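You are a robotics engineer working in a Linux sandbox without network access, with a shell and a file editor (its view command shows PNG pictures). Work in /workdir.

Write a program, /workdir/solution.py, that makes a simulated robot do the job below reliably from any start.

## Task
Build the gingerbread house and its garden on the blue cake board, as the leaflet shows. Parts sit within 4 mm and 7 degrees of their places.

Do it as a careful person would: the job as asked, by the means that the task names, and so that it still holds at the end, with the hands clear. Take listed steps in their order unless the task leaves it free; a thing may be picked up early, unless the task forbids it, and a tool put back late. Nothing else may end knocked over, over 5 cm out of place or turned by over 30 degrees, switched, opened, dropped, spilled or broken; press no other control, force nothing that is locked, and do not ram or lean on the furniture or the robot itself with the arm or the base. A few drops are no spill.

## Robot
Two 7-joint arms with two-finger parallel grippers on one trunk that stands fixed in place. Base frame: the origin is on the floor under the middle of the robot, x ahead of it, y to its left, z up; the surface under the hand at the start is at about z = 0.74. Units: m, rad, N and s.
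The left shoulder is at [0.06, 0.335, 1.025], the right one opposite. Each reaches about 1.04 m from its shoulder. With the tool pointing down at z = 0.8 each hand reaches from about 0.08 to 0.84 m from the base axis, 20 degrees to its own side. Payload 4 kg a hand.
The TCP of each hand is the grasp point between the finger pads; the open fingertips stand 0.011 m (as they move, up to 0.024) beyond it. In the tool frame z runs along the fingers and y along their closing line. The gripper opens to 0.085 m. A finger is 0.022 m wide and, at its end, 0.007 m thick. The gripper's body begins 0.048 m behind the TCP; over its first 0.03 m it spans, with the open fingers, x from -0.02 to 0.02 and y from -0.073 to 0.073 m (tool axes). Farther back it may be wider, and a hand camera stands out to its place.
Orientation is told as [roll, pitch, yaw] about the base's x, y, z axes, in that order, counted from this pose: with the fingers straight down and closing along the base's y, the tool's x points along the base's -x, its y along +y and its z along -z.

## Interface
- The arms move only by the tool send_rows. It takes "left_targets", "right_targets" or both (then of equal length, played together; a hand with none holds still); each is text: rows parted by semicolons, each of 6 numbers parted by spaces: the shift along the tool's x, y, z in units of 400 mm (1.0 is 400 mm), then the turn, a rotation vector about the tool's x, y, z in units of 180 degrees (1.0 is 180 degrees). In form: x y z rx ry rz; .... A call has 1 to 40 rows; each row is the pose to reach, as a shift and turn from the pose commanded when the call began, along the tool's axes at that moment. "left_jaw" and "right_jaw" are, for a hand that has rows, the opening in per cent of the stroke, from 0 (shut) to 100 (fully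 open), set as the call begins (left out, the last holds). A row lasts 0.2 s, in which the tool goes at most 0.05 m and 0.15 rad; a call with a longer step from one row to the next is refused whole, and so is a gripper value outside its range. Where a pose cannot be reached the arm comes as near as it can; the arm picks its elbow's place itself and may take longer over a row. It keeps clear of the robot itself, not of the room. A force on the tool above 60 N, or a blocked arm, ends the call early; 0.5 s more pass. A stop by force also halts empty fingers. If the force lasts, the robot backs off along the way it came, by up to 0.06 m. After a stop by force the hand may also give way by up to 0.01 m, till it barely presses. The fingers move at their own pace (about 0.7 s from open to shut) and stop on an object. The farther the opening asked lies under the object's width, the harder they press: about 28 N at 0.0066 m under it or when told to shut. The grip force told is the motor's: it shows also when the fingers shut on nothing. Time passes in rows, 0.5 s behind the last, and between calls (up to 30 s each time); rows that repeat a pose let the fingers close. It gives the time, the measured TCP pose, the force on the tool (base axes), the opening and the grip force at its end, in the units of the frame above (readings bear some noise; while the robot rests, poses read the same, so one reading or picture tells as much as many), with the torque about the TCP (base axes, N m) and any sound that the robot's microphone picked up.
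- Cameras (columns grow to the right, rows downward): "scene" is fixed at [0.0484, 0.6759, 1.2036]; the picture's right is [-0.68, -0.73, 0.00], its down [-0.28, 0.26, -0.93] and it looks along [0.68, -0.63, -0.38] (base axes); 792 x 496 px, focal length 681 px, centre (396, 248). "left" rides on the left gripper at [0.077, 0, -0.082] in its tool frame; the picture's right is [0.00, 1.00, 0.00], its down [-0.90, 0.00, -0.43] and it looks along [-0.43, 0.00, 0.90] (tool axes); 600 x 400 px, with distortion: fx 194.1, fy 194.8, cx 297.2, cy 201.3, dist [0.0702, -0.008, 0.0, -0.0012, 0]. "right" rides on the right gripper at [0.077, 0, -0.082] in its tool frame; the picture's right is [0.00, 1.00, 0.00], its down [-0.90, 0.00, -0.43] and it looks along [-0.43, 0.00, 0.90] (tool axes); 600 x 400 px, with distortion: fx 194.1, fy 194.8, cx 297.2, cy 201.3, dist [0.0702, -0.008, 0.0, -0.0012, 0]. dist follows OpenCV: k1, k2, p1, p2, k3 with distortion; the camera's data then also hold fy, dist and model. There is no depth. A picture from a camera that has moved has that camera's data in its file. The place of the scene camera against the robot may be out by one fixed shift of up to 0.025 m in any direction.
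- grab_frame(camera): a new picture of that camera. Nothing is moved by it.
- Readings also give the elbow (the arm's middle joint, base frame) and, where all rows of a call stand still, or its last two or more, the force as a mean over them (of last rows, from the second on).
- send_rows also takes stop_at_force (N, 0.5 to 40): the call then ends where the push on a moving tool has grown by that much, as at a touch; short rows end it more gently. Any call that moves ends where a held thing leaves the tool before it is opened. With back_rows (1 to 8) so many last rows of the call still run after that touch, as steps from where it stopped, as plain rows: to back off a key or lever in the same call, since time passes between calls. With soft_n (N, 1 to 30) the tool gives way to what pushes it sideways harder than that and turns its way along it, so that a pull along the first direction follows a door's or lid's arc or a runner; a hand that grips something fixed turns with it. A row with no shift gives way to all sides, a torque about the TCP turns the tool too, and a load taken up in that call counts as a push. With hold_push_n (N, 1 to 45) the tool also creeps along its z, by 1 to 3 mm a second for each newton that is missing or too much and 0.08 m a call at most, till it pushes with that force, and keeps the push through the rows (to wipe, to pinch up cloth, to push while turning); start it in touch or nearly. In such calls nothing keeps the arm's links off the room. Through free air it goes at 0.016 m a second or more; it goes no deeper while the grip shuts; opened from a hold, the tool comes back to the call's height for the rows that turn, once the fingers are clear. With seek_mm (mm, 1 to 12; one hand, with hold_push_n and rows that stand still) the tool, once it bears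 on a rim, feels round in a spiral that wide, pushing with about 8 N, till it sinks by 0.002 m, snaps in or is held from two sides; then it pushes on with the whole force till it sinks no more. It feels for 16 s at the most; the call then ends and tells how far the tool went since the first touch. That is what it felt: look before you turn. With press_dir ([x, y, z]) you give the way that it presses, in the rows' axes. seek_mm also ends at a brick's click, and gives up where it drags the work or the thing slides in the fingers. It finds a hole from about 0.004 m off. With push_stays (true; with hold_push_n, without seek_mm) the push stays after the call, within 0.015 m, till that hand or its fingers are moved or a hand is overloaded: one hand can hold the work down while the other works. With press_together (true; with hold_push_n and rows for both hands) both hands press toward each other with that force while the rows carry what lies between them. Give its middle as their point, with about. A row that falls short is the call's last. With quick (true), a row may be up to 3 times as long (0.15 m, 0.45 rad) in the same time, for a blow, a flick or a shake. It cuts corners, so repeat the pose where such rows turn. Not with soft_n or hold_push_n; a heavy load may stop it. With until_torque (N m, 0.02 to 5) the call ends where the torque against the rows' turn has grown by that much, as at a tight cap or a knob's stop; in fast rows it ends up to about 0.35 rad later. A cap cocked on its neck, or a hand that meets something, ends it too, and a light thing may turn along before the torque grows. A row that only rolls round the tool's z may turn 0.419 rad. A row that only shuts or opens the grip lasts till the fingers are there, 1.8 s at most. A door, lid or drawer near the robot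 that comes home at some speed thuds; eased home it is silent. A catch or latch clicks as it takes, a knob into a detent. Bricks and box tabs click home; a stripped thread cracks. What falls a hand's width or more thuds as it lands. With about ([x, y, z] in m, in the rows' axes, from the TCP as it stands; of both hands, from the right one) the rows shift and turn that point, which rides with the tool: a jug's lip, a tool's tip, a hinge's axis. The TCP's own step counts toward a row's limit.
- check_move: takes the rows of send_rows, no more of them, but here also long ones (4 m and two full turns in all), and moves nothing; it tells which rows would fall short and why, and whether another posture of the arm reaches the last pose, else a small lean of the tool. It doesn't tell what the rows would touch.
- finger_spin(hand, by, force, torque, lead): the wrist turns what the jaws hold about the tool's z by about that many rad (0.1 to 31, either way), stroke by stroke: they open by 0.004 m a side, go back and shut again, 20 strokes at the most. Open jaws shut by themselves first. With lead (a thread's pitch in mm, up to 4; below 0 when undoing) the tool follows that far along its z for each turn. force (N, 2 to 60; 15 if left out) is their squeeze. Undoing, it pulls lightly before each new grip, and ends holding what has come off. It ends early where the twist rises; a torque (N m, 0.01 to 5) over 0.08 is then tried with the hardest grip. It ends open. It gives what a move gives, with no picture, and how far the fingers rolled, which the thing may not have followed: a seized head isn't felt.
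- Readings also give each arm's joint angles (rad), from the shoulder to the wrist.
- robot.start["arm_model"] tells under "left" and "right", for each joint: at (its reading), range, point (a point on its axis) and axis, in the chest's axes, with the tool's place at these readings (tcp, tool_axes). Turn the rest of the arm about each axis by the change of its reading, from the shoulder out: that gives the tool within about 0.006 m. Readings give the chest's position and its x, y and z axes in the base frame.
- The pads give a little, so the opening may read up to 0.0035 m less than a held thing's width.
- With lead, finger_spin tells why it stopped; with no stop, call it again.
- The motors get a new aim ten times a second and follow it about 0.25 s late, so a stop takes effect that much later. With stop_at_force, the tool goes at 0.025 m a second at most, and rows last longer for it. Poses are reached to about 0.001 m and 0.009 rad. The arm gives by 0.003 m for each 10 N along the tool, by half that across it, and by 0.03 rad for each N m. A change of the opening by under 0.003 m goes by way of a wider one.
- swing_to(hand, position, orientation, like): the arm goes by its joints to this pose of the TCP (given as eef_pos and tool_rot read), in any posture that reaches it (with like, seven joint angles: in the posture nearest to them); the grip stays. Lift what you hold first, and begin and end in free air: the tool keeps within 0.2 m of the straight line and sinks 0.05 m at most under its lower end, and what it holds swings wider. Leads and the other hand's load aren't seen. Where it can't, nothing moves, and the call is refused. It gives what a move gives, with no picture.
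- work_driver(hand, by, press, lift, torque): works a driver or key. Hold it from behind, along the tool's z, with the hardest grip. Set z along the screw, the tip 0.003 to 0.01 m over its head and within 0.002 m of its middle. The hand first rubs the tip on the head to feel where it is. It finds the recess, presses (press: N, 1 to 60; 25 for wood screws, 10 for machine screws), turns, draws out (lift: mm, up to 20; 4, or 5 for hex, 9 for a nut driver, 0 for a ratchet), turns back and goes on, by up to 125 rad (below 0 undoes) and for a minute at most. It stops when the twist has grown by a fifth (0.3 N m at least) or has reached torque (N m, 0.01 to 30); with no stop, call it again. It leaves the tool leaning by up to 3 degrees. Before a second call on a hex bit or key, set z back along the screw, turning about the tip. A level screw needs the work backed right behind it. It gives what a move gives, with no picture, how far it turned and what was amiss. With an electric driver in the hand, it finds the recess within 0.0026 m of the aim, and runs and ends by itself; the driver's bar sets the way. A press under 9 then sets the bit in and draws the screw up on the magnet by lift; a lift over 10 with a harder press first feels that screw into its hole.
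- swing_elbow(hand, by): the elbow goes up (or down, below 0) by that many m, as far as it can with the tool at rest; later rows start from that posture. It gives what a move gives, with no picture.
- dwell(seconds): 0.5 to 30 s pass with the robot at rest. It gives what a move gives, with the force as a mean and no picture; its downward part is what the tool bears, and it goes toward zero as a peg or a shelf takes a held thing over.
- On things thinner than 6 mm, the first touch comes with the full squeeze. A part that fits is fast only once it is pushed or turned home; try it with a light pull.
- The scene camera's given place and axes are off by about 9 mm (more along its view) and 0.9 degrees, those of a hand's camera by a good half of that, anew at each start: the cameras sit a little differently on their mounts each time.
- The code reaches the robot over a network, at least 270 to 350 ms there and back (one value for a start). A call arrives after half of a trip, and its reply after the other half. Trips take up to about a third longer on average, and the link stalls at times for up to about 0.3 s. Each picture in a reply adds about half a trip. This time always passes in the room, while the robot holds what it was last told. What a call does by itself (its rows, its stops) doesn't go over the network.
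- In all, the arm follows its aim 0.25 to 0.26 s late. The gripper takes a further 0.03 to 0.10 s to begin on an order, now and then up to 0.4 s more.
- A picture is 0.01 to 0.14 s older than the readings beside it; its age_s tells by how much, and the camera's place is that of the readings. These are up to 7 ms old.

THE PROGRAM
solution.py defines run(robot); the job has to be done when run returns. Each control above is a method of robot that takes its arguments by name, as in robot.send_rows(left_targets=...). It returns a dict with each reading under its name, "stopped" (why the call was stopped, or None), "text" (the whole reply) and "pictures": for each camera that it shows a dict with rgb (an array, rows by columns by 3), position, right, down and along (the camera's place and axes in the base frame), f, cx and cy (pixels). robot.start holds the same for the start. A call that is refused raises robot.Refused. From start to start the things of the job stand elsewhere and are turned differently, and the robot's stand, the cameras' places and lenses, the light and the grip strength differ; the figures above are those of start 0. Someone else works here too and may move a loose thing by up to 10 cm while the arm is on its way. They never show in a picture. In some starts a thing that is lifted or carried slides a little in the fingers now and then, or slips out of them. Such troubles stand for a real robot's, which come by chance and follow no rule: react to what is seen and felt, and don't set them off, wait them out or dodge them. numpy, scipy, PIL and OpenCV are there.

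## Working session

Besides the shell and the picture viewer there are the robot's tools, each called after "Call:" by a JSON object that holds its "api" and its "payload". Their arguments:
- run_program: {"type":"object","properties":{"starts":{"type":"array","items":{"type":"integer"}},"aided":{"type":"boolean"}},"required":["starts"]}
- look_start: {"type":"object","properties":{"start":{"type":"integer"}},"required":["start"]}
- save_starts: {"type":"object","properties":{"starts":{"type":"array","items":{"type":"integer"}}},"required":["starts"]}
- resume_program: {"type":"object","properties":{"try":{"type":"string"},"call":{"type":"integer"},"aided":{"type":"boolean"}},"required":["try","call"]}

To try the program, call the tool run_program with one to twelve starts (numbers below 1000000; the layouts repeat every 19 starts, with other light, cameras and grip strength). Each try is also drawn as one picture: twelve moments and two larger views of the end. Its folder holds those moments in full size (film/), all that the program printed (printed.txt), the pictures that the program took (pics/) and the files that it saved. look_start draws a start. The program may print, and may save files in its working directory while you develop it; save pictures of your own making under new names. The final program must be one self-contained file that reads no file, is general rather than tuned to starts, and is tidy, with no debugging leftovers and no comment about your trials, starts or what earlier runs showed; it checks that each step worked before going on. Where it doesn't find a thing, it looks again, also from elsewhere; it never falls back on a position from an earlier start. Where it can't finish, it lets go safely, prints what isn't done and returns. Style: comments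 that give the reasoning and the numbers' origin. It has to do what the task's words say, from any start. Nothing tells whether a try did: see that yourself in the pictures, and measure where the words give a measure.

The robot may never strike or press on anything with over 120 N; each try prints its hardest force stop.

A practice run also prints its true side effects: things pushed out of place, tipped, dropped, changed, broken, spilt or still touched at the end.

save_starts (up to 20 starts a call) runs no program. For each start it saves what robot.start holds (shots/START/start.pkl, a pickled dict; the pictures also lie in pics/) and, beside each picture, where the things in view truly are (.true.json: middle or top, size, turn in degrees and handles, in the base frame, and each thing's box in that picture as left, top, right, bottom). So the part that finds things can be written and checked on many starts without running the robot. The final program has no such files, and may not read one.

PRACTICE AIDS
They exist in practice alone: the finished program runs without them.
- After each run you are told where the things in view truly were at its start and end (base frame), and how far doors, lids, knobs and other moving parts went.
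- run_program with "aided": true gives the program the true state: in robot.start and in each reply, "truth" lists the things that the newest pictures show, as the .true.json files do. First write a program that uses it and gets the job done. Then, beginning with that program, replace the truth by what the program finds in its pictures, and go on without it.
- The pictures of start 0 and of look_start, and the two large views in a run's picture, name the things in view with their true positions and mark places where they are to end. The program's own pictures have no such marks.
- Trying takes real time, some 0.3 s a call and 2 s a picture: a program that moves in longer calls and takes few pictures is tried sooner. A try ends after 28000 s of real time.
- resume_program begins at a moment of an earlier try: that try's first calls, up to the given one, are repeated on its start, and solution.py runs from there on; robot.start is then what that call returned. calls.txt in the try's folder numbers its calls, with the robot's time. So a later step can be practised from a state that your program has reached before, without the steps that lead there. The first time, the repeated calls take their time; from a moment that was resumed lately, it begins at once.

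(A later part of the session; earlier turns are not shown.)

```bash
cd /workdir && cat src/40_search.py
```

```text
# -------------------------------------------------------------------------------------- search

def find_leaflet(views, table):
    """The leaflet as a body, from features of its print that two pictures share; None if too few do."""
    points = [np.zeros((0, 3))]
    for one, other in itertools.combinations(views, 2):
        pairs = cv2.BFMatcher().knnMatch(one.features[1], other.features[1], 2)
        pairs = np.array([(a.queryIdx, a.trainIdx) for a, b in pairs if a.distance < .8 * b.distance])
        if len(pairs):
            eyes = one.camera[:3, 3], other.camera[:3, 3]
            rays = one.rays(one.features[0][pairs[:, 0]]), other.rays(other.features[0][pairs[:, 1]])
            across = np.cross(*rays)
            depths = [dot(np.cross(eyes[1] - eyes[0], ray), across) / (dot(across, across) + 1e-9) for ray in rays[::-1]]
            a, b = (eye + depth[:, None] * ray for eye, depth, ray in zip(eyes, depths, rays))
            points.append((a + b)[(norm(a - b, axis=1) < 12) & (norm(across, axis=1) > .2) & (depths[0] > 100)] / 2)
    points = np.vstack(points) - table * Z
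    points = points[(points[:, 2] > 25) & (points[:, 2] < 260) & (norm(points, axis=1) < 1300)]
    if len(points) < 40:
        return None
    # Slid down a slope of 60 degrees, the card's points fall on the line of its foot.
    turns = spin(np.arange(-45, 45, .5))
    local = carried(inv(turns), points)
    feet = local[..., 0] - local[..., 2] / np.tan(np.radians(60))
    levels = np.arange(500, 1200, 2)
    votes = [np.convolve(np.histogram(foot, levels)[0], np.hanning(11), 'same') for foot in feet]
    way, level = np.unravel_index(np.argmax(votes), np.shape(votes))
    on = np.abs(feet[way] - levels[level]) < 10
    ends = np.sort(local[way, on, 1])[[1, -2]] if on.sum() > 30 else (0, 0)
    # The print is 385 mm wide, with a margin of 20. What is not seen of it may lie on either side.
    return leaflet(turns[way] @ shift((np.median(feet[way, on]), np.mean(ends), table)),
                   max(410 - np.ptp(ends) / 2, 215)) if 280 < np.ptp(ends) < 430 else None


def leaflet(foot, half):
    """A card of size A3 that leans back at 60 degrees from the middle of its foot."""
    return Body(Shape('leaflet', [Prism([(0, 0), (230, 0), (152, 263)], 1, -half, half)], cell=3), foot)


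# How far a pixel of each look (columns) speaks for a surface (rows). At a half it says nothing
# either way: icing lies on biscuit, and parts stand on the board and the racks.
LIKE = np.array([[1, .5, .5, 0, 0, 0, .6], [.7, 1, 0, 0, 0, 0, 0], [0, 0, 1, 0, 0, 0, .5], [.5, .5, .5, 1, 0, 0, .3],
                 [.7, .5, .5, 0, 1, 0, .3], [0, 0, 0, 0, 0, .55, .45], [.4, 0, 0, 0, 0, 0, .6], [0] * 7], np.float32)
TELLING = 2 * LIKE.max(1) - 1       # the most that a surface can say; white says little on a white table


class Witness:
    """Judges poses of a shape by the colours that the pictures have where it would be."""

    def __init__(self, shape, views, bodies, holder=None):
        self.shape = shape
        self.sights = [(view, inv(view.camera) @ (view.tools[holder] if holder else np.eye(4)), view.unexplained(bodies))
                       for view in views]

    def judge(self, poses, count=600, hides=None):
        """For each pose the area (square pixels) that speaks for it less that against it, and the most that could."""
        at, normal, look, each = self.shape.sample(count)
        gain, shown = np.zeros((2, len(poses)))
        for view, eye, free in self.sights:
            into = (eye @ poses).astype(np.float32)
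            seen = carried(into, at)
            facing = -np.einsum('nij,ni->nj', into[:, :3, :3], into[:, :3, 3]) @ normal.T - dot(at, normal)
            which, patch = np.nonzero(facing > 0)
            seen = seen[which, patch]
            pixels, inside = view.pixels(seen)
            u, v = ((pixels.T + .5) * inside).astype(int)
            area = (inside & free[v, u]) * facing[which, patch] * each * view.arm.lens['f'] ** 2 / dot(seen, seen) ** 1.5
            if hides:
                area *= ~view.hidden(carried(view.camera, seen), hides, hands=False)
            gain += np.bincount(which, area * (view.likes[v, u, look[patch]] / 127.5 - 1), len(poses))
            shown += np.bincount(which, area * TELLING[look[patch]], len(poses))
        return gain, shown

    def spots(self, look, points):
        """Which points have this look in the pictures that show them, of which there must be two."""
        votes, seen = np.zeros((2, len(points)))
        for view, eye, free in self.sights:
            pixels, inside = view.pixels(carried(eye.astype(np.float32), points.astype(np.float32)))
            u, v = (pixels[inside].T + .5).astype(int)
            votes[inside] += free[v, u] * cv2.dilate(view.looks[look], np.ones((3, 3)))[v, u] / 255
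            seen[inside] += free[v, u]
        return (votes > 1.5) & (votes > .65 * seen)

    def climb(self, poses, floor=-np.inf, keep=50):
        """Improves the best of the poses by ever smaller random steps; returns the best few."""
        flat = self.shape in BASES

        def score(tried, count):
            gain = self.judge(tried, count)[0]
            sunk = floor - 3 - carried(tried, self.shape.sample(100)[0])[..., 2].min(1)
            return gain - np.abs(gain) * ramp(sunk, 0, 10)

        middle = shift(self.shape.middle)
        poses = poses[np.argsort(-score(poses, 100))[:keep]]
        for size in np.geomspace(.3, .02, 8 if flat else 14):
            steps = RANDOM.normal(size=(len(poses), 400 // keep, 6)) * size * np.repeat((.6 * self.shape.radius, 1), 3)
            steps *= (RANDOM.random(steps.shape) < .6) * ((1, 1, 0, 0, 0, 1) if flat else 1)
            steps[:, 0] = 0
            tried = poses[:, None] @ middle @ untwist(steps.reshape(-1, 6)).reshape(len(poses), -1, 4, 4) @ inv(middle)
            scores = score(tried.reshape(-1, 4, 4), 100 if size > .1 else 300).reshape(len(poses), -1)
            poses = tried[np.arange(len(poses)), scores.argmax(1)][np.argsort(-scores.max(1))]
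            keep = max(6, round(keep * .8))
            poses = poses[:keep]
        return poses


def nearest_views(views, point, count):
    """The views that have the point in plain sight, the nearest first."""
    showing = [view for view in views
               if view.pixels(carried(inv(view.camera), point[None]))[1][0] and not view.hidden(point[None], [])[0]]
    return sorted(showing, key=lambda view: norm(view.camera[:3, 3] - point))[:count]


def guesses(shape, look, spots, count=2000):
    """Random poses that put a patch of this look on one of the spots: upright, lying, or any way."""
    rests = np.array([np.eye(4), spin(90, X), spin(-90, X), spin(90, Y)])[RANDOM.integers(4, size=count)]
    leans = turn(RANDOM.normal(size=(count, 3)) * RANDOM.choice((.02, .2, 1), (count, 1)))
    turns = spin(RANDOM.uniform(0, 360, count)) @ (np.eye(4) if shape in BASES else leans @ rests)
    at, normal, looks, _ = shape.sample(600)
    anchors = RANDOM.choice(at[(looks == look) & ((normal[:, 2] > .9) | (shape not in BASES))], count)
    return shift(RANDOM.choice(spots, count)) @ turns @ shift(-anchors)


def sightings(shape, views, bodies, low, high, floor):
    """Yields, for the largest unexplained blobs of the shape's colour between two corners, the
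    poses that explain the blob best and the views that show it."""
    look = RED if shape in (ROOF, LOLLIPOP) else shape.solids[0].face
    grid = np.stack(np.meshgrid(*map(np.arange, low, high, (6, 6, 6))), -1)
    spots = Witness(shape, views, bodies).spots(look, grid.reshape(-1, 3)).reshape(grid.shape[:3])
    blobs = ndimage.label(ndimage.maximum_filter(spots, 5 if shape in BASES else 3))[0] * spots
    sizes = np.bincount(blobs[spots])
    for blob in np.argsort(-sizes)[:4]:
        if sizes[blob] > sizes.max() / (4 if shape in BASES else 20):
            points = grid[blobs == blob]
            near = nearest_views(views, np.median(points, axis=0), 5)
            if len(near) > 1:
                yield Witness(shape, near, bodies).climb(guesses(shape, look, points), floor), near


def credit(body, views, bodies):
    """How well the pictures bear out a body's pose: its colours' share for less against, and its area."""
    others = [other for other in bodies if other is not body]
    hides = [body] + [other for other in others if other.shape in BASES]
    gain, shown = Witness(body.shape, views, others, body.arm).judge(body.pose[None], hides=hides)
    return gain[0] / max(shown[0], 1), shown[0]


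def measure(body, views, bodies):
    """Fits a body to the pictures, near where it is thought to be; returns whether they bear it out.

    The fit is tried with a short and a long reach for the edges and, unless most of them are
    found, again from those of many likely poses that agree best with the colours.
    """
    known, best, result = (body.pose, body.doubt), (0, 0), None

    def starts():
        yield known[0], (2, 2, 2)
        yield known[0], (6, 4, 3, 2, 2)
        if best[1] < .65:
            steps = RANDOM.multivariate_normal(np.zeros(6), known[1], 3000) * RANDOM.choice((1, 2, 5), (3000, 1))
            poses = known[0] @ untwist(steps)
            witness = Witness(body.shape, views, [other for other in bodies if other is not body], body.arm)
            for at in poses[np.argsort(-witness.judge(poses, 100)[0])[:4]]:
                yield at, (5, 3, 2, 2)

    for start, reaches in starts():
        body.pose, body.doubt = known
        shown, share = fit(views, [body], bodies, reaches, start=start)[0]
        colours = credit(body, views, bodies)[0]
        if shown > 12 and share > .4 and colours > .1 and share * (1 + min(colours, 1)) > 1.03 * best[0]:
            best, result = (share * (1 + min(colours, 1)), share), (body.pose, body.doubt)
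    body.pose, body.doubt = result or known
    return result is not None


def search(shape, views, bodies, low, high, floor):
    """Looks for a part between two corners; returns it as a body, or None."""
    best, found = 0, None
    for poses, near in sightings(shape, views, bodies, low, high, floor):
        for k, at in enumerate(poses):
            if all(shape.apart(at, other) > 4 for other in poses[:k]):
                body = Body(shape, at, spreads(4, .1))
                _, share = fit(near, [body], bodies, (5, 4, 3, 2))[0]
                colours, area = credit(body, near, bodies)
                if share > .4 and colours > .25 and share * colours * area ** .2 > best:
                    best, found = share * colours * area ** .2, body
    return found


def search_base(shape, views, bodies, table):
    """Looks for the board or a rack on the table; returns it as a body, or None."""
    top = table - shape.box[0, 2]
    best, found = 0, None
    for poses, near in sightings(shape, views, bodies, (250, -750, top), (1050, 750, top + 1), -np.inf):
        # The slabs are nearly square, so each quarter turn is tried; beads or packed parts tell the right one.
        centre = shift(shape.solids[0].box.mean(0))
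        for quarter in spin([0, 90, 180, 270]):
            body = Body(shape, poses[0] @ centre @ quarter @ inv(centre), spreads((15, 15, 1), (.002, .002, .08)))
            _, share = fit(near, [body], bodies, (12, 8, 6, 4, 3, 2))[0]
            packed = [credit(Body(part, body.pose @ at), near, bodies)[0] for part, at in PACKED.get(shape, ())]
            worth = share * max(credit(body, near, bodies)[0], 0) * (1 + np.mean(packed or [0]))
            if worth > max(best, .1):
                best, found = worth, body
    return found
```

```bash
cd /workdir && cat src/50_arm.py src/60_grasps.py
```

```text
# ---------------------------------------------------------------------------------------- arms

UPPER, FORE, WRIST = 420.8, 314.3, 309.5    # shoulder to elbow to wrist to TCP, from the arm model
REACH = 724                                 # farthest wrist, 11 mm short of the straight arm
MARGINS = np.array([12, 24, 30])            # wanted on the way: to things, to the other hand, between the links
DOWN = np.diag([-1., 1., -1.])              # the tool's axes at roll, pitch and yaw 0


def gap(shape, poses, things, table=-np.inf, every=1):
    """For each pose, the shape's least distance from the table and the things (pairs of shape and pose)."""
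    skin = shape.skin[::every].astype(np.float32)
    points = np.ascontiguousarray(carried(poses.astype(np.float32), skin).reshape(-1, 3).T)
    least = np.minimum(30, points[2] - table)
    corners = np.array([carried(at, other.corners) for other, at in things], np.float32).reshape(-1, 8, 3)
    far = np.array([other.far for other, _ in things], np.float32)[:, None]
    lows, highs = corners.min(1) - far, corners.max(1) + far
    for k in np.flatnonzero(((lows < points.max(1, initial=-1e4)) & (highs > points.min(1, initial=1e4))).all(1)):
        near = np.flatnonzero(((points > lows[k, :, None]) & (points < highs[k, :, None])).all(0))
        if len(near):
            other, at = things[k]
            least[near] = np.minimum(least[near], other.distance((points[:, near].T - at[:3, 3]) @ at[:3, :3]))
    return least.reshape(len(poses), len(skin)).min(1).astype(float)


def sweep(a, b, step, swing, rounds=0):
    """Poses in a straight line from a (left out) to b: the tool leans the shortest way and rolls about its z."""
    across = np.cross(a[:3, 2], b[:3, 2])
    lean = unit(across) * np.arctan2(norm(across), a[:3, 2] @ b[:3, 2])
    rest = inv(turn(lean) @ a) @ b
    roll = np.arctan2(rest[1, 0], rest[0, 0]) + 2 * np.pi * rounds
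    way = b[:3, 3] - a[:3, 3]
    count = int(max(norm(way) / step, (norm(lean) + abs(roll)) / swing)) + 1
    shares = np.linspace(0, 1, count + 1)[1:, None]
    return shift(a[:3, 3] + shares * way) @ turn(shares * lean) @ pose(a[:3, :3]) @ turn(shares * roll * Z)


class Arm:
    """One arm with its gripper and camera, and what it holds."""

    def __init__(self, robot, name):
        self.robot, self.name, self.side = robot, name, 1 if name == 'left' else -1
        self.shoulder = 1000 * np.array(robot.start['chest position']) + (60, 335 * self.side, 0)
        self.lens, self.whites = robot.start['pictures'][name], []
        self.mount = Body(None, MOUNT, spreads((6, 6, 9), .012))
        self.held, self.other, self.bias = None, None, np.zeros(3)
        self.read(robot.start)

    def read(self, reply):
        axes = Rotation.from_euler('xyz', reply[self.name + '_tool_rot']).as_matrix() @ DOWN
        self.tool = pose(axes, 1000 * np.array(reply[self.name + '_eef_pos']) + self.bias)
        self.width = 1000 * reply[self.name + '_width']
        self.joints = np.array(reply[self.name + '_joint angles'])
        self.elbow = 1000 * np.array(reply[self.name + '_elbow'])

    def picture(self):
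        shot = self.robot.grab_frame(camera=self.name)['pictures'][self.name]
        tool = pose(np.c_[shot['right'], shot['down'], shot['along']], 1000 * np.array(shot['position'])) @ inv(MOUNT)
        # The camera's pose is told more finely than the tool's, whose reading is up to 1 mm beside it.
        self.bias, self.tool = self.bias + tool[:3, 3] - self.tool[:3, 3], tool
        self.whites.append(white_of(shot['rgb']))
        return self.view(tool, shot['rgb'])

    def view(self, tool, rgb=None):
        arms = self, self.other
        return View(self, dict(zip(arms, (tool, self.other.tool))), {arm: arm.width for arm in arms}, rgb)

    # What the arm can reach. All plans are made for the posture with the elbow at its highest.

    def bones(self, tools):
        """Elbow and wrist for tool poses."""
        wrist = tools[..., :3, 3] - WRIST * tools[..., :3, 2]
        line, length = unit(wrist - self.shoulder), norm(wrist - self.shoulder, axis=-1, keepdims=True)
        ahead = np.minimum((UPPER ** 2 - FORE ** 2 + length ** 2) / (2 * length), UPPER)
        return self.shoulder + ahead * line + np.sqrt(UPPER ** 2 - ahead ** 2) * unit(Z - line[..., 2:] * line), wrist

    def posture(self, tools):
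        """For tool poses: the wrist's distance from the shoulder and the angles of the last three joints.

        The distance counts as infinite near the trunk, and where the upper arm stands so nearly
        upright that the shoulder might turn over.
        """
        elbow, wrist = self.bones(tools)
        x, y, z = np.moveaxis(tools[..., :3, :3], -1, 0)
        fore, left = unit(wrist - elbow), unit(np.cross(Z, wrist - self.shoulder))
        hinge = np.cross(z, fore)
        sound = (wrist[..., 0] > 170) & (dot(elbow - self.shoulder, np.cross(left, Z)) > 85)
        return (np.where(sound, norm(wrist - self.shoulder, axis=-1), np.inf),
                self.side * np.arctan2(dot(z, left), dot(z, np.cross(left, fore))),
                np.arccos(np.clip(dot(z, fore), -1, 1)), self.side * np.arctan2(dot(hinge, x), dot(hinge, y)))

    def strain(self, tools):
        """How awkward tool poses are: about 1 near a joint's end or at a lean of 45 degrees, infinite out of reach."""
        length, twirl, bend, roll = self.posture(tools)
        lean = np.arccos(np.clip(-tools[..., 2, 2], -1, 1))
        able = (length > 280) & (length < REACH) & (abs(twirl) < 2.4) & (bend > .22) & (bend < 1.92) & (abs(roll) < 2.85)
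        return np.where(able & (lean < 1.5), (lean / .8) ** 2 + .7 * ramp(length, 690, REACH) + ramp(length, 360, 280)
                        + ramp(bend, .45, .22) + .5 * ramp(abs(roll), 2.5, 2.85), np.inf)

    def spine(self, tools, elbow=None):
        """Middles of balls, 50 mm in radius, that cover the forearm and the wrist; the last two lie in the hand."""
        highest, wrist = (point[..., None, :] for point in self.bones(tools))
        elbow = highest if elbow is None else elbow
        return np.concatenate([elbow + np.linspace(0, .8, 5)[:, None] * (wrist - elbow),
                               carried(tools, np.outer((-WRIST, -250, -190, -120, -50), Z))], -2)

    def room(self, tools, things, table, every=1, others=None):
        """For each tool pose, the three distances that MARGINS names; the other tool may be at other poses than now."""
        other = self.other
        spines = other.spine(other.tool[None], other.elbow) if others is None else other.spine(others)
        apart = norm(self.spine(tools)[:, :, None, None] - spines, axis=-1) - 100
        apart[:, -2:, :, -2:] = np.inf
        loads = [other.load(at) for at in ([other.tool] if others is None else others)]
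        things, hands = things + [pair for load in loads for pair in load[1:]], [load[0] for load in loads]
        return np.c_[np.min([gap(*pair, things, table, every) for pair in self.load(tools)], 0),
                     np.min([gap(*pair, hands, every=every) for pair in self.load(tools)], 0), apart.min((1, 2, 3))]

    def load(self, tools):
        """The hand and what it holds, as pairs of shape and pose."""
        return [(gripper(self.width), tools)] + ([(self.held.shape, tools @ self.held.pose)] if self.held else [])

    def route(self, goal, things, table):
        """A free way to the goal as lists of row poses, one for each leg; None if none is found."""
        start = self.tool
        ends = np.array([start, goal])
        rooms = self.room(ends, things, table)
        if rooms[1].min() < 0:
            return None

        def free(leg, every):
            """Next to a tight start or goal the margins are as small as they are there."""
            away = norm(leg[:, None, :3, 3] - ends[:, :3, 3], axis=-1)
            margins = np.minimum(MARGINS, (rooms - 2 + .15 * np.maximum(away - 20, 0)[..., None]).min(1))
            return np.all(self.room(leg, things, table, every) >= margins)

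        def raised(at, level):
            return self.within(shift((level - at[2, 3]) * Z) @ at)

        def corners():
            top = max(start[2, 3], goal[2, 3])
            if not self.held:
                yield start, goal
            for level in top + np.array([0, 40, 90, 160]):
                yield start, raised(start, level), raised(goal, level), goal
            for _ in range(40):
                level = top + RANDOM.uniform(0, 120)
                place = (start + goal)[:3, 3] / 2 + RANDOM.uniform((-150, -150, 0), (50, 150, 150))
                via = raised(frame(-Z + RANDOM.normal(0, .3, 3), RANDOM.normal(size=3), place), max(level, place[2]))
                yield start, raised(start, level), via, raised(goal, level), goal

        for stops in corners():
            legs, roll = [], self.joints[6]
            for a, b in zip(stops, stops[1:]):
                # The last joint cannot go all the way round, so of the two ways to roll only one is open.
                for rounds in (0, 1, -1):
                    leg = self.within(sweep(a, b, 17, .065, rounds))
                    length, twirl, bend, rolls = self.posture(leg)
                    rolls = np.unwrap(np.r_[roll, rolls])[1:]
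                    if abs(rolls[-1]) < np.pi:
                        break
                roll = rolls[-1]
                sound = (length > 265) & (length < np.inf) & (abs(twirl) < 2.7) & (bend > .17) & (bend < 1.97)
                if not np.all(sound | (norm(leg[:, :3, 3] - start[:3, 3], axis=1) < 30) & (self.strain(start) == np.inf)):
                    break
                legs.append(leg)
            else:
                # What is carried may slide down in the fingers, so it passes over things with 15 mm to spare.
                tried = legs + [shift(-15 * Z) @ leg[2:-2] for leg in legs[1:-1] if self.held and len(leg) > 4]
                if all(free(leg, every) for every in (7, 1) for leg in tried):
                    return [leg[(len(leg) - 1) % 2::2] for leg in legs]
        return None

    def within(self, tools):
        """The poses, drawn toward the shoulder where they are out of reach."""
        line = self.bones(tools)[1] - self.shoulder
        return shift(-unit(line) * np.maximum(norm(line, axis=-1, keepdims=True) - REACH - 3, 0)) @ tools

    # Moving. Rows count from the measured pose, so that no error is carried along.

    def rows(self, poses):
        numbers = twist(inv(self.tool) @ np.array(poses)) / np.repeat((400, np.pi), 3)
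        return {self.name + '_targets': ';'.join(' '.join(f'{n:.6f}' for n in row) for row in numbers)}

    def call(self, control, **arguments):
        """Runs a control of the robot; returns whether a force stopped it."""
        try:
            reply = getattr(self.robot, control)(**arguments)
        except self.robot.Refused as refusal:
            raise Trouble(f'the {self.name} arm refused a move: {refusal}')
        self.read(reply)
        self.other.read(reply)
        for arm in (self, self.other):
            if arm.held and (arm.width < 3 or 'left the tool' in (reply['stopped'] or '')):
                raise Trouble(f'the {arm.held.shape.name} has slipped in the {arm.name} hand', arm.held.middle())
        return reply['stopped'] is not None

    def lift_elbow(self):
        """Left to itself the elbow wanders aside as the tool rolls."""
        highest, wrist = self.bones(self.tool)
        circle = norm(np.cross(highest - self.shoulder, unit(wrist - self.shoulder)))
        if norm(self.elbow - highest) > .35 * circle + 10:
            self.call('swing_elbow', hand=self.name, by=np.clip((highest[2] - self.elbow[2]) / 1000, .005, .4))

    def travel(self, legs):
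        """Follows a route, ten rows at a time. The arm lags and cuts corners, so it lingers at each."""
        poses = [at for leg in legs for at in (*leg, leg[-1])][:-1]
        for part in np.array_split(poses, -(-len(poses) // 10)):
            self.lift_elbow()
            if self.robot.check_move(**self.rows(part)).get(self.name + ' hand would fall short', '').startswith('row'):
                raise Trouble(f'the {self.name} arm cannot follow its route')
            if self.call('send_rows', **self.rows(part)) or norm((self.tool - part[-1])[:3, 3]) > 10:
                raise Trouble(f'the {self.name} arm was held up on its way')
        self.lift_elbow()

    def unwind(self, home):
        """Should the shoulder or the wrist have turned over, only a swing by the joints gets it back."""
        if self.joints[1] < 0 or abs(self.joints[2]) > 1.5 or self.joints[5] < 0:
            self.line(self.within(shift(max(home[2, 3] - self.tool[2, 3], 0) * Z) @ self.tool))
            angles = Rotation.from_matrix(home[:3, :3] @ DOWN).as_euler('xyz')
            self.call('swing_to', hand=self.name, position=(home[:3, 3] / 1000).tolist(), orientation=angles.tolist(),
                      like=[-.3, .35, 0, 1.5, 0, 1.3, float(self.posture(home)[3])])

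    def line(self, goal, step=15, **options):
        """Goes straight to the goal, so many mm a row; returns whether a force stopped it."""
        poses = sweep(self.tool, goal, step, .1)
        return any(self.call('send_rows', **self.rows(part), **options)
                   for part in np.array_split(poses, -(-len(poses) // 40)))

    def settle(self, goal):
        """A long move lands up to 1.5 mm off, a short one within 0.5 mm."""
        for _ in range(3):
            error = twist(inv(self.tool) @ goal)
            if norm(error[:3]) + 100 * norm(error[3:]) > .8 and self.line(goal, 8):
                raise Trouble(f'the {self.name} hand met something')

    def jaws(self, width):
        if not width or abs(width - self.width) > 1.5:
            self.call('send_rows', **self.rows([self.tool]), **{self.name + '_jaw': min(width / .85, 100)})

# -------------------------------------------------------------------------------------- grasps

BACK = 45       # a hand comes to a grasp, and leaves it, from this far behind


def backed(tool, shares=1):
    return tool @ shift(-BACK * np.multiply.outer(shares, Z))


def opening(width):
    """How far the fingers open to take or leave a thing: 4.5 mm or more on each side, where they can."""
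    return min(4 * np.ceil((width + 9) / 4), 85)


def pinch(shape, tips):
    """What shutting does with the fingertips' middle at these poses: the tool's poses, the widths and the costs."""
    patches = shape.patches(2.5, icing=False)
    corners = shape.solids[0].corners(np.inf) if shape in (FORKED, POINTED) else np.zeros((0, 3))
    normals = np.vstack([patches['normal'], 0 * corners])
    x, y, z = np.moveaxis(carried(inv(tips).astype(np.float32), np.vstack([patches['at'], corners]).astype(np.float32)), -1, 0)
    under = (abs(x) < 9.5) & (z > -36) & (z < -.5)      # the pads, 22 by 37.5 mm, less a margin
    around = (abs(x) < 12.5) & (z < 1.2)
    ends, wider, middles, radii, square = [], [], [], [], []
    for side in (1, -1):
        end = np.where(under, side * y, -99).max(1)
        touch = under & (side * y > end[:, None] - .6)
        on_corner = touch[:, len(patches['at']):].sum(1) > 1        # the tip of a tree's tier lies flat on a pad
        touch = touch / np.maximum(touch.sum(1, keepdims=True), 1)
        middle = np.c_[dot(touch, x), dot(touch, z)]
        ends.append(end)
        wider.append(np.where(around, side * y, -99).max(1) - end)
        middles.append(middle)
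        radii.append(np.sqrt(np.maximum(dot(touch, x * x + z * z) - dot(middle, middle), 0)))
        square.append(np.maximum(side * dot(unit(touch @ normals), tips[:, :3, 1]), .96 * on_corner))
    width, middle = np.sum(ends, 0), np.mean(middles, 0)
    radius, square, wider = np.min(radii, 0), np.min(square, 0), np.sum(wider, 0)
    centre = carried(inv(tips), np.average(patches['at'], 0, patches['area'])[None])[:, 0, ::2]
    # The two contacts must face each other, within 26 degrees of square, and nothing may reach the links or the body.
    holds = ((width > 5) & (width < 80.5) & (square > .9) & (wider < 3)
             & (norm(middles[0] - middles[1], axis=1) < np.sum(radii, 0) + 1.5)
             & ~((abs(x) < 24) & (z < -35) | (z < -70)).any(1))
    cost = (5 / (radius + 2) + 20 * (1 - square) + wider / 2 + norm(middle - centre, axis=1) / 40 + width / 70
            + abs(middle[:, 0]) / 6 + 1.5 * ramp(middle[:, 1], -7, -2) + ramp(middle[:, 1], -16, -30))
    width = np.clip(width, 0, 85)
    tools = tips @ shift(np.c_[0 * width, (ends[0] - ends[1]) / 2, -fingertip(width)])
    return tools[holds], width[holds], cost[holds]


@lru_cache(None)
def grasps(shape):
    """All grasps of a shape: the tool's poses in its frame, the widths, and costs that are 0 for the surest.

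    Each bit of the surface is tried under a pad, from all round and at several depths.
    """
    patches = shape.patches(6.5, icing=False)
    at, normal = patches['at'], patches['normal']
    faces, others = normal[:, 1] > .999, abs(normal[:, 1]) < .999
    lines = [(at[faces], normal[faces], [12 * Z]), (at[others], normal[others], [2.7 * Z, 7 * Z, 13 * Z])]
    if shape in (DOOR, WINDOW):     # a gable that lies flat has no parallel edges near enough; foot and slope serve
        foot = others & (at[:, 2] < 1)
        lines += [(at[foot], carried(spin(angle, Y), normal[foot]), [2.7 * Z]) for angle in (-22.5, 22.5)]
    if shape in (FORKED, POINTED):
        lines.append((np.outer((25, 46, 67), Z), X[None], [2.7 * Z, 7 * Z, 13 * Z]))
    if shape is ROOF:               # the knob is short, so a leaning hand takes it with a corner of its pads
        lines.append((shape.solids[1].b, spin(np.arange(0, 180, 15), Y)[:, :3, 0],
                      [(x, 0, z) for x in (-5, 0, 5) for z in (3, 4.5, 6)]))
    tips = []
    for places, normals, offsets in lines:
        # The tool's y lies along the normal; its turns about that begin square to a plate.
        closing = frame(normals, np.where(abs(normals[:, 1:2]) > .99, Z, Y), places) @ spin(90, X)
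        tips += [(closing[:, None] @ spin(np.arange(0, 360, 15), Y) @ shift(offset)).reshape(-1, 4, 4) for offset in offsets]
    tips = np.concatenate(tips)
    tools, widths, costs = map(np.concatenate, zip(*[pinch(shape, part) for part in np.array_split(tips, len(tips) // 200)]))
    # The two sides of a grasp find it twice.
    closing = tools[:, :3, 1] * np.sign(tools[:, :3, 1] @ (1, .7, .3))[:, None]
    kept = np.unique(np.c_[tools[:, :3, 3], 20 * tools[:, :3, 2], 20 * closing].round(), axis=0, return_index=True)[1]
    return (np.concatenate([tools[kept], tools[kept] @ spin(180)]), np.tile(widths[kept], 2),
            np.tile(costs[kept] - costs.min(), 2))


def headroom(shape, at, things, table, margin):
    """How far the shape must rise from this pose to be so far from everything."""
    lifts = np.arange(2, 120, 2.)
    return lifts[np.argmax(np.r_[gap(shape, shift(np.outer(lifts, Z)) @ at, things, table)[:-1] >= margin, True])]


def tightness(least):
    """The cost of passing things at this distance."""
    return 4 * ramp(least, 5, 0) + ramp(least, 12, 4) if least > .1 else np.inf


class Site:
    """Where a part lies or is to go, and what each grasp of it costs an arm there.

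    The poses are those that the part may have in the hand there. Each may ask for a wider opening.
    """

    def __init__(self, arm, shape, poses, things, table, holds, wider=0):
        self.poses, self.things, self.table, self.widths = poses, things, table, holds[1]
        self.wider = np.broadcast_to(wider, len(poses))
        self.lift = headroom(shape, poses[0], things, table, 12) + 15
        self.tools = poses[:, None] @ holds[0]
        self.strain = self.wider[:, None] / 10 + np.max(
            [arm.strain(at) for at in (self.tools, backed(self.tools), shift(self.lift * Z) @ self.tools)], 0)
        self.least, self.best = self.strain.min(0), {}

    def cost(self, k):
        """The cost of grasp k, in the best of the poses; best[k] then tells which that is."""
        if k not in self.best:
            best = np.inf, 0
            for twin in np.argsort(self.strain[:, k])[:10]:
                if self.strain[twin, k] < best[0]:
                    best = min(best, (self.strain[twin, k] + tightness(self.room(twin, k)), twin))
            self.best[k] = best
        return self.best[k][0]

    def room(self, twin, k):
        tool, wide = self.tools[twin, k], gripper(opening(self.widths[k] + self.wider[twin]))
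        shares = np.array([0, .3, .6, 1])
        least = np.inf
        for hand, tools, every in ((wide, tool[None], 5), (wide, backed(tool, shares), 1),
                                   (gripper(self.widths[k]), shift(np.outer(shares, self.lift * Z)) @ tool, 1)):
            if least > 0:
                least = min(least, gap(hand, tools, self.things, self.table, every).min())
        return least


class Meeting:
    """What each grasp of a part costs while the other hand has it by a given grasp."""

    def __init__(self, shape, grip, width):
        self.grip, self.width = grip, width
        self.grips, self.widths, _ = grasps(shape)
        # Below 55 degrees the wrists meet; beyond 140 the hands would have to lie level.
        angle = np.degrees(np.arccos(np.clip(self.grips[:, :3, 2] @ grip[:3, 2], -1, 1)))
        apart = norm(self.grips[:, :3, 3] + 10 * self.grips[:, :3, 2] - grip[:3, 3] - 10 * grip[:3, 2], axis=1)
        self.least = np.where((angle > 55) & (angle < 145), 2 * ramp(angle, 90, 145) + ramp(apart, 50, 10), np.inf)

    def cost(self, k):
        return self.least[k] + tightness(self.room(self.grips[k], self.widths[k]) - 2)

    def room(self, grip, width):
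        """The least distance between the hands, as the second comes and as the first leaves."""
        hands = (self.grip, self.width), (grip, width)
        least = np.inf
        for every, shares in ((5, [0]), (1, [0, .3, .6, 1])):
            for (moving, wide), (still, held) in (hands, hands[::-1]):
                if least > 2:
                    least = min(least, gap(gripper(opening(wide)), backed(moving, shares), [(gripper(held), still)], every=every).min())
        return least


def cheapest(own, sites, patience=700):
    """The cost and number of the grasp that costs least at all the sites together; the cost is infinite if none serves."""
    bounds = own + sum(site.least for site in sites)
    order = np.argsort(bounds)[:np.isfinite(bounds).sum()]
    best = np.inf, 0
    # After the most promising ones a thinned choice will do, since neighbours are much alike.
    for k in np.r_[order[:300], order[300::len(order) // patience + 1]]:
        total, rest = own[k], bounds[k] - own[k]
        for site in sites:
            if total + rest < best[0]:
                total, rest = total + site.cost(k), rest - site.least[k]
            else:
                total = np.inf
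        best = min(best, (total, k))
    return best
```

```bash
cd /workdir && cat src/70_scene.py
```

```text
# --------------------------------------------------------------------------------------- scene

# Each hand's first look round, as the left one makes it: the TCP, the camera's bearing from it and the
# tool's lean away from the robot. All are above the leaflet's top and, together, show each spot twice.
SURVEY = [((450, 170, 1010), 270, 0), ((620, 330, 1020), 270, 0), ((470, 450, 1010), 280, 0), ((640, 420, 1020), 20, 0),
          ((490, 380, 1010), 90, 0), ((620, 170, 1030), 90, 25), ((500, -20, 1020), 90, 10)]
TABLE_ZONE = (280, -750), (1020, 750)
KIT = [WALL, DOOR, WINDOW, ROOF, FORKED, POINTED, FENCE, GATE, LOLLIPOP, WALL, ROOF, FORKED, POINTED, FENCE, LOLLIPOP, CHIMNEY]


class Scene:
    """What stands on the table, and the ways to find it out."""

    def __init__(self, robot):
        self.arms = left, right = Arm(robot, 'left'), Arm(robot, 'right')
        left.other, right.other = right, left
        self.table, self.bodies, self.board, self.known = 740, [], None, False

    def things(self, *but):
        return [(body.shape, body.pose) for body in self.bodies if body.arm is None and body not in but]

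    def parts(self):
        """The parts that no hand holds."""
        return [body for body in self.bodies if body.shape in PARTS and body.arm is None]

    def missing(self):
        shapes = [body.shape for body in self.bodies]
        return [shape for k, shape in enumerate(KIT) if KIT[:k].count(shape) >= shapes.count(shape)]

    def nearer_arm(self, point):
        """The arm that is to look at a point: one with a free hand, and of two the nearer."""
        return min(self.arms, key=lambda arm: (arm.held is not None, norm(arm.shoulder - point)))

    def go(self, arm, goal):
        """Takes the tool to a pose by a free way; the other arm makes room if it must and holds nothing."""
        legs = arm.route(goal, self.things(), self.table)
        if legs is None and not arm.other.held and self.park(arm.other):
            legs = arm.route(goal, self.things(), self.table)
        if legs is None:
            raise Trouble(f'the {arm.name} arm has no free way')
        arm.travel(legs)

    def home(self, arm):
        """A place on the arm's own side, high above everything."""
        return frame(-Z, X, (450, 480 * arm.side, 980))

    def park(self, arm):
        """Takes an empty hand home; returns whether it moved."""
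        home = self.home(arm)
        legs = not arm.held and norm((arm.tool - home)[:3, 3]) > 20 and arm.route(home, self.things(), self.table)
        if legs:
            arm.travel(legs)
        return bool(legs)

    def survey(self):
        views = []
        for arm in self.arms:
            if not arm.held:
                self.park(arm.other)
                for place, bearing, lean in SURVEY:
                    tool = shift(np.multiply(place, (1, arm.side, 1))) @ spin(-lean, Y) @ spin(bearing * arm.side) @ frame(-Z, X)
                    legs = arm.route(tool, self.things(), self.table)
                    if legs:
                        arm.travel(legs)
                        arm.jaws(85)
                        views.append(arm.picture())
        return views

    def viewpoints(self, arm, target, near, far, floor, busy=None):
        """Tool poses that are free and have the target in the part of the picture that the fingers leave open.

        They keep clear of the other arm at the busy poses, if given. Those that are easy to get to come first.
        """
        count = 3000
        turns = frame(RANDOM.normal(0, .55, (count, 3)) * (1, 1, 0) - Z, RANDOM.normal(size=(count, 3)))
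        rays = unit(RANDOM.uniform((-.8, -.55, 1), (.8, 0, 1), (count, 3))) * RANDOM.uniform(near, far, (count, 1))
        tools = shift(target - carried(turns @ arm.mount.pose, rays[:, None])[:, 0]) @ turns
        effort = arm.strain(tools) / 2 + abs(arm.posture(tools)[3] - arm.joints[6]) / 3 + RANDOM.uniform(0, 2, count)
        effort[tools[:, 2, 3] < floor + 25] = np.inf
        return self.clear(arm, tools[np.argsort(effort)[:min(300, np.isfinite(effort).sum())]], floor, busy)

    def clear(self, arm, tools, floor, busy=None):
        """Those of the tool poses that have more than the margins."""
        for every in (11, 2):
            tools = tools[np.all(arm.room(tools, self.things(), floor, every, busy) > MARGINS + (2, 4, 15), axis=1)]
        return tools

    def visit(self, arm, tools):
        """Takes a picture from the first of these poses that the arm gets to."""
        for tool in tools[:8]:
            if np.array_equal(tool, arm.tool):
                return arm.picture()
            legs = arm.route(tool, self.things(), self.table)
            if legs:
                arm.travel(legs)
                return arm.picture()
        raise Trouble(f'the {arm.name} hand finds no place to look from')

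    def look_round(self, arm, target, near, views):
        """Looks at a point from as different a side and with as different a turn of the hand as can be.

        The hand stays higher than a gable, since it is not known where things are.
        """
        self.park(arm.other)
        tools = self.viewpoints(arm, target, near, 1.45 * near, self.table + 110)
        if len(tools) < 5:
            tools = np.concatenate([tools, self.viewpoints(arm, target, 1.4 * near, 2.5 * near, self.table + 110)])
        new = [np.min([norm(eye[:3, 3] - view.camera[:3, 3]) / near + norm(eye[:3, :3] - view.camera[:3, :3]) / 2
                       for view in views if view.arm is arm] or [0]) for eye in tools @ arm.mount.pose]
        return self.visit(arm, tools[np.argsort(np.negative(new), kind='stable')])

    def look_at(self, arm, body, busy=None, stay=False):
        """Looks at a body from where a picture adds most to what is known of it; that may be where the hand is."""
        near = 90 + .6 * body.shape.radius
        tools = self.viewpoints(arm, body.middle(), near, near + 90, self.table + 20, busy)[:25]
        if len(tools) < 10:
            tools = np.concatenate([tools, self.viewpoints(arm, body.middle(), near + 60, near + 250, self.table + 20, busy)[:15]])
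        if stay:
            tools = np.concatenate([self.clear(arm, arm.tool[None], self.table, busy), tools])
        blurs = [foreseen(arm.view(tool), body, self.bodies) for tool in tools]
        return self.visit(arm, tools[np.argsort(blurs * np.linspace(1, 1.3, len(tools)))])

    def inspect(self, arm, body, sharp, views=(), busy=None):
        """Looks at a part till its pose is known to so many mm, three times at most; returns the views."""
        views, doubt = list(views), body.doubt
        for count in range(3):
            views.append(self.look_at(arm, body, busy, stay=not any(view.arm is arm for view in views)))
            body.doubt = doubt
            seen = measure(body, views, self.bodies)
            if seen and blur_of(body.shape, body.doubt) < sharp * (1 + .4 * count):
                break
            if not seen:
                self.audit(views[-1:])
        if not seen:
            raise Trouble(f'the {body.shape.name} is not seen where it should be', body.middle())
        return views

    def audit(self, views):
        """Makes sure that no part has left its place; 150 square pixels are about a tenth of a fence seen from near."""
        for body in self.parts():
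            colours, area = credit(body, views, self.bodies)
            if colours < -.55 and area > 150:
                raise Trouble(f'the {body.shape.name} is no longer where it was', body.middle())

    def over(self, base, at, point, rim=0):
        """Whether a point is over the board or a rack at this pose."""
        return np.all(abs(carried(inv(at), point[None])[0] - base.shape.middle)[:2] < np.ptp(base.shape.box, axis=0)[:2] / 2 + rim)

    def carry(self, base, before):
        """Takes along what stood on the board or a rack when that has moved."""
        for body in self.parts():
            if self.over(base, before, body.middle()):
                body.pose = base.pose @ inv(before) @ body.pose

    def follow(self, base, views, movers=()):
        """Fits the board or a rack anew, since a touch may shift it; returns False if it is not there."""
        before = base.pose
        base.loosen((3, 3, .4), (.001, .001, .02))
        shown, share = fit(views, [base, *movers], self.bodies)[0]
        if share < .45 or shown < 30:
            base.pose = before
        self.carry(base, before)
        return share >= .45 or shown < 30

    def calibrate(self, views):
        """Fits the board and both cameras' mounts together; the board may lie either way round."""
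        mounts = [arm.mount for arm in self.arms]
        results = []
        for at in self.board.pose @ spin([0, 180]):
            for shape, reaches in ((BARE_BOARD, (24, 16, 12, 8, 5, 3)), (BOARD, (4, 3, 2, 2))):
                board = Body(shape, at, spreads((20, 20, 3), (.003, .003, .1)))
                for mount in mounts:
                    mount.pose, mount.doubt = MOUNT if shape is BARE_BOARD else mount.pose, spreads((6, 6, 9), .012)
                _, share = fit(views, [board], [], reaches, mounts)[0]
                at = board.pose
            results.append((share, at, [mount.pose for mount in mounts]))
        share, self.board.pose, poses = max(results, key=lambda result: result[0])
        for mount, at in zip(mounts, poses):
            mount.pose = at
        for view in views:
            view.wobble.pose = np.eye(4)
        return share > .65

    def explore(self):
        """Finds the board, the cameras' true places, the leaflet, the racks and all parts."""
        self.bodies = []
        views = self.survey()
        self.board = search_base(BARE_BOARD, views, [], self.table)
        if not self.board:
            raise Trouble('the cake board is not to be seen')
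        self.board.shape, centre = BOARD, self.board.pose[:3, 3]
        # Till it is found, the leaflet is taken to stand right behind the board.
        self.bodies = [leaflet(shift((carried(self.board.pose, BOARD.keys)[:, 0].max(), centre[1], self.table)), 400)]
        close = []
        for arm in self.arms[::-1]:
            for _ in range(4):
                close.append(self.look_round(arm, centre, 190, close))
        if not self.calibrate(close + nearest_views(views, centre, 4)):
            raise Trouble('the cake board does not look as it should')
        self.table = self.board.pose[2, 3] - 12.5
        views += close
        card = find_leaflet(nearest_views(views, centre + (220, 0, 100), 12), self.table)
        for arm in self.arms * 3:
            if not card:
                views.append(self.look_round(arm, centre + (220, 0, 100), 300, views))
                card = find_leaflet(nearest_views(views, centre + (220, 0, 100), 20), self.table)
        self.bodies = [self.board, card or self.bodies[0]]
        for rack, packed in PACKED.items():
            found = search_base(rack, views, self.bodies, self.table)
            if found:
                self.bodies += [found] + [Body(shape, found.pose @ at) for shape, at in packed]
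        self.update(views)
        self.known = True

    def recount(self, point):
        """Brings all poses up to date and finds what is missing, looking ever farther from the point."""
        spots = [point] + [body.middle() for body in self.bodies if body.shape in BASES]
        views = []
        for spot in [point, None, *spots]:
            if spot is None:
                views += self.survey()
            else:
                arm = self.nearer_arm(spot + RANDOM.normal(0, 100, 3) * bool(views))
                for _ in range(3):
                    views.append(self.look_round(arm, spot * (1, 1, 0) + (self.table + 20) * Z, 210, views))
            views = views[-24:]
            self.update(views, point if spot is None else spot)
            if not self.missing():
                return
        raise Trouble(f'the {self.missing()[0].name} is not to be seen', point)

    def update(self, views, point=None):
        """Fits all that the pictures show, and searches them for the parts that they do not bear out."""
        for base in [body for body in self.bodies if body.shape in BASES]:
            near = nearest_views(views, base.middle(), 5)
            if len(near) > 1 and not self.follow(base, near):
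                before, found = base.pose, search_base(base.shape, views, [], self.table)
                if found and norm((found.pose - before)[:3, 3]) < 150:
                    base.pose = found.pose
                    self.carry(base, before)
        unsure = []
        for body in self.parts():
            near = nearest_views(views, body.middle(), 4)
            if credit(body, near, self.bodies)[1] > 150:
                body.loosen(2, .03)
                if not measure(body, near, self.bodies):
                    unsure += [body] * (credit(body, near, self.bodies)[0] > 0)
                    self.bodies.remove(body)
        # Near the point a part may lie on top of others; elsewhere it lies on the table or a rack.
        for low, high, height in ([] if point is None else [(point[:2] - 200, point[:2] + 200, 110)]) + [(*TABLE_ZONE, 50)]:
            for shape in self.missing():
                body = search(shape, views, self.bodies, (*low, self.table + 4), (*high, self.table + height), self.table)
                self.bodies += [body] if body else []
        for body in unsure:     # too unclear to fit, but its colours are there, and it is nowhere else
            self.bodies += [body] * (body.shape in self.missing())
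```

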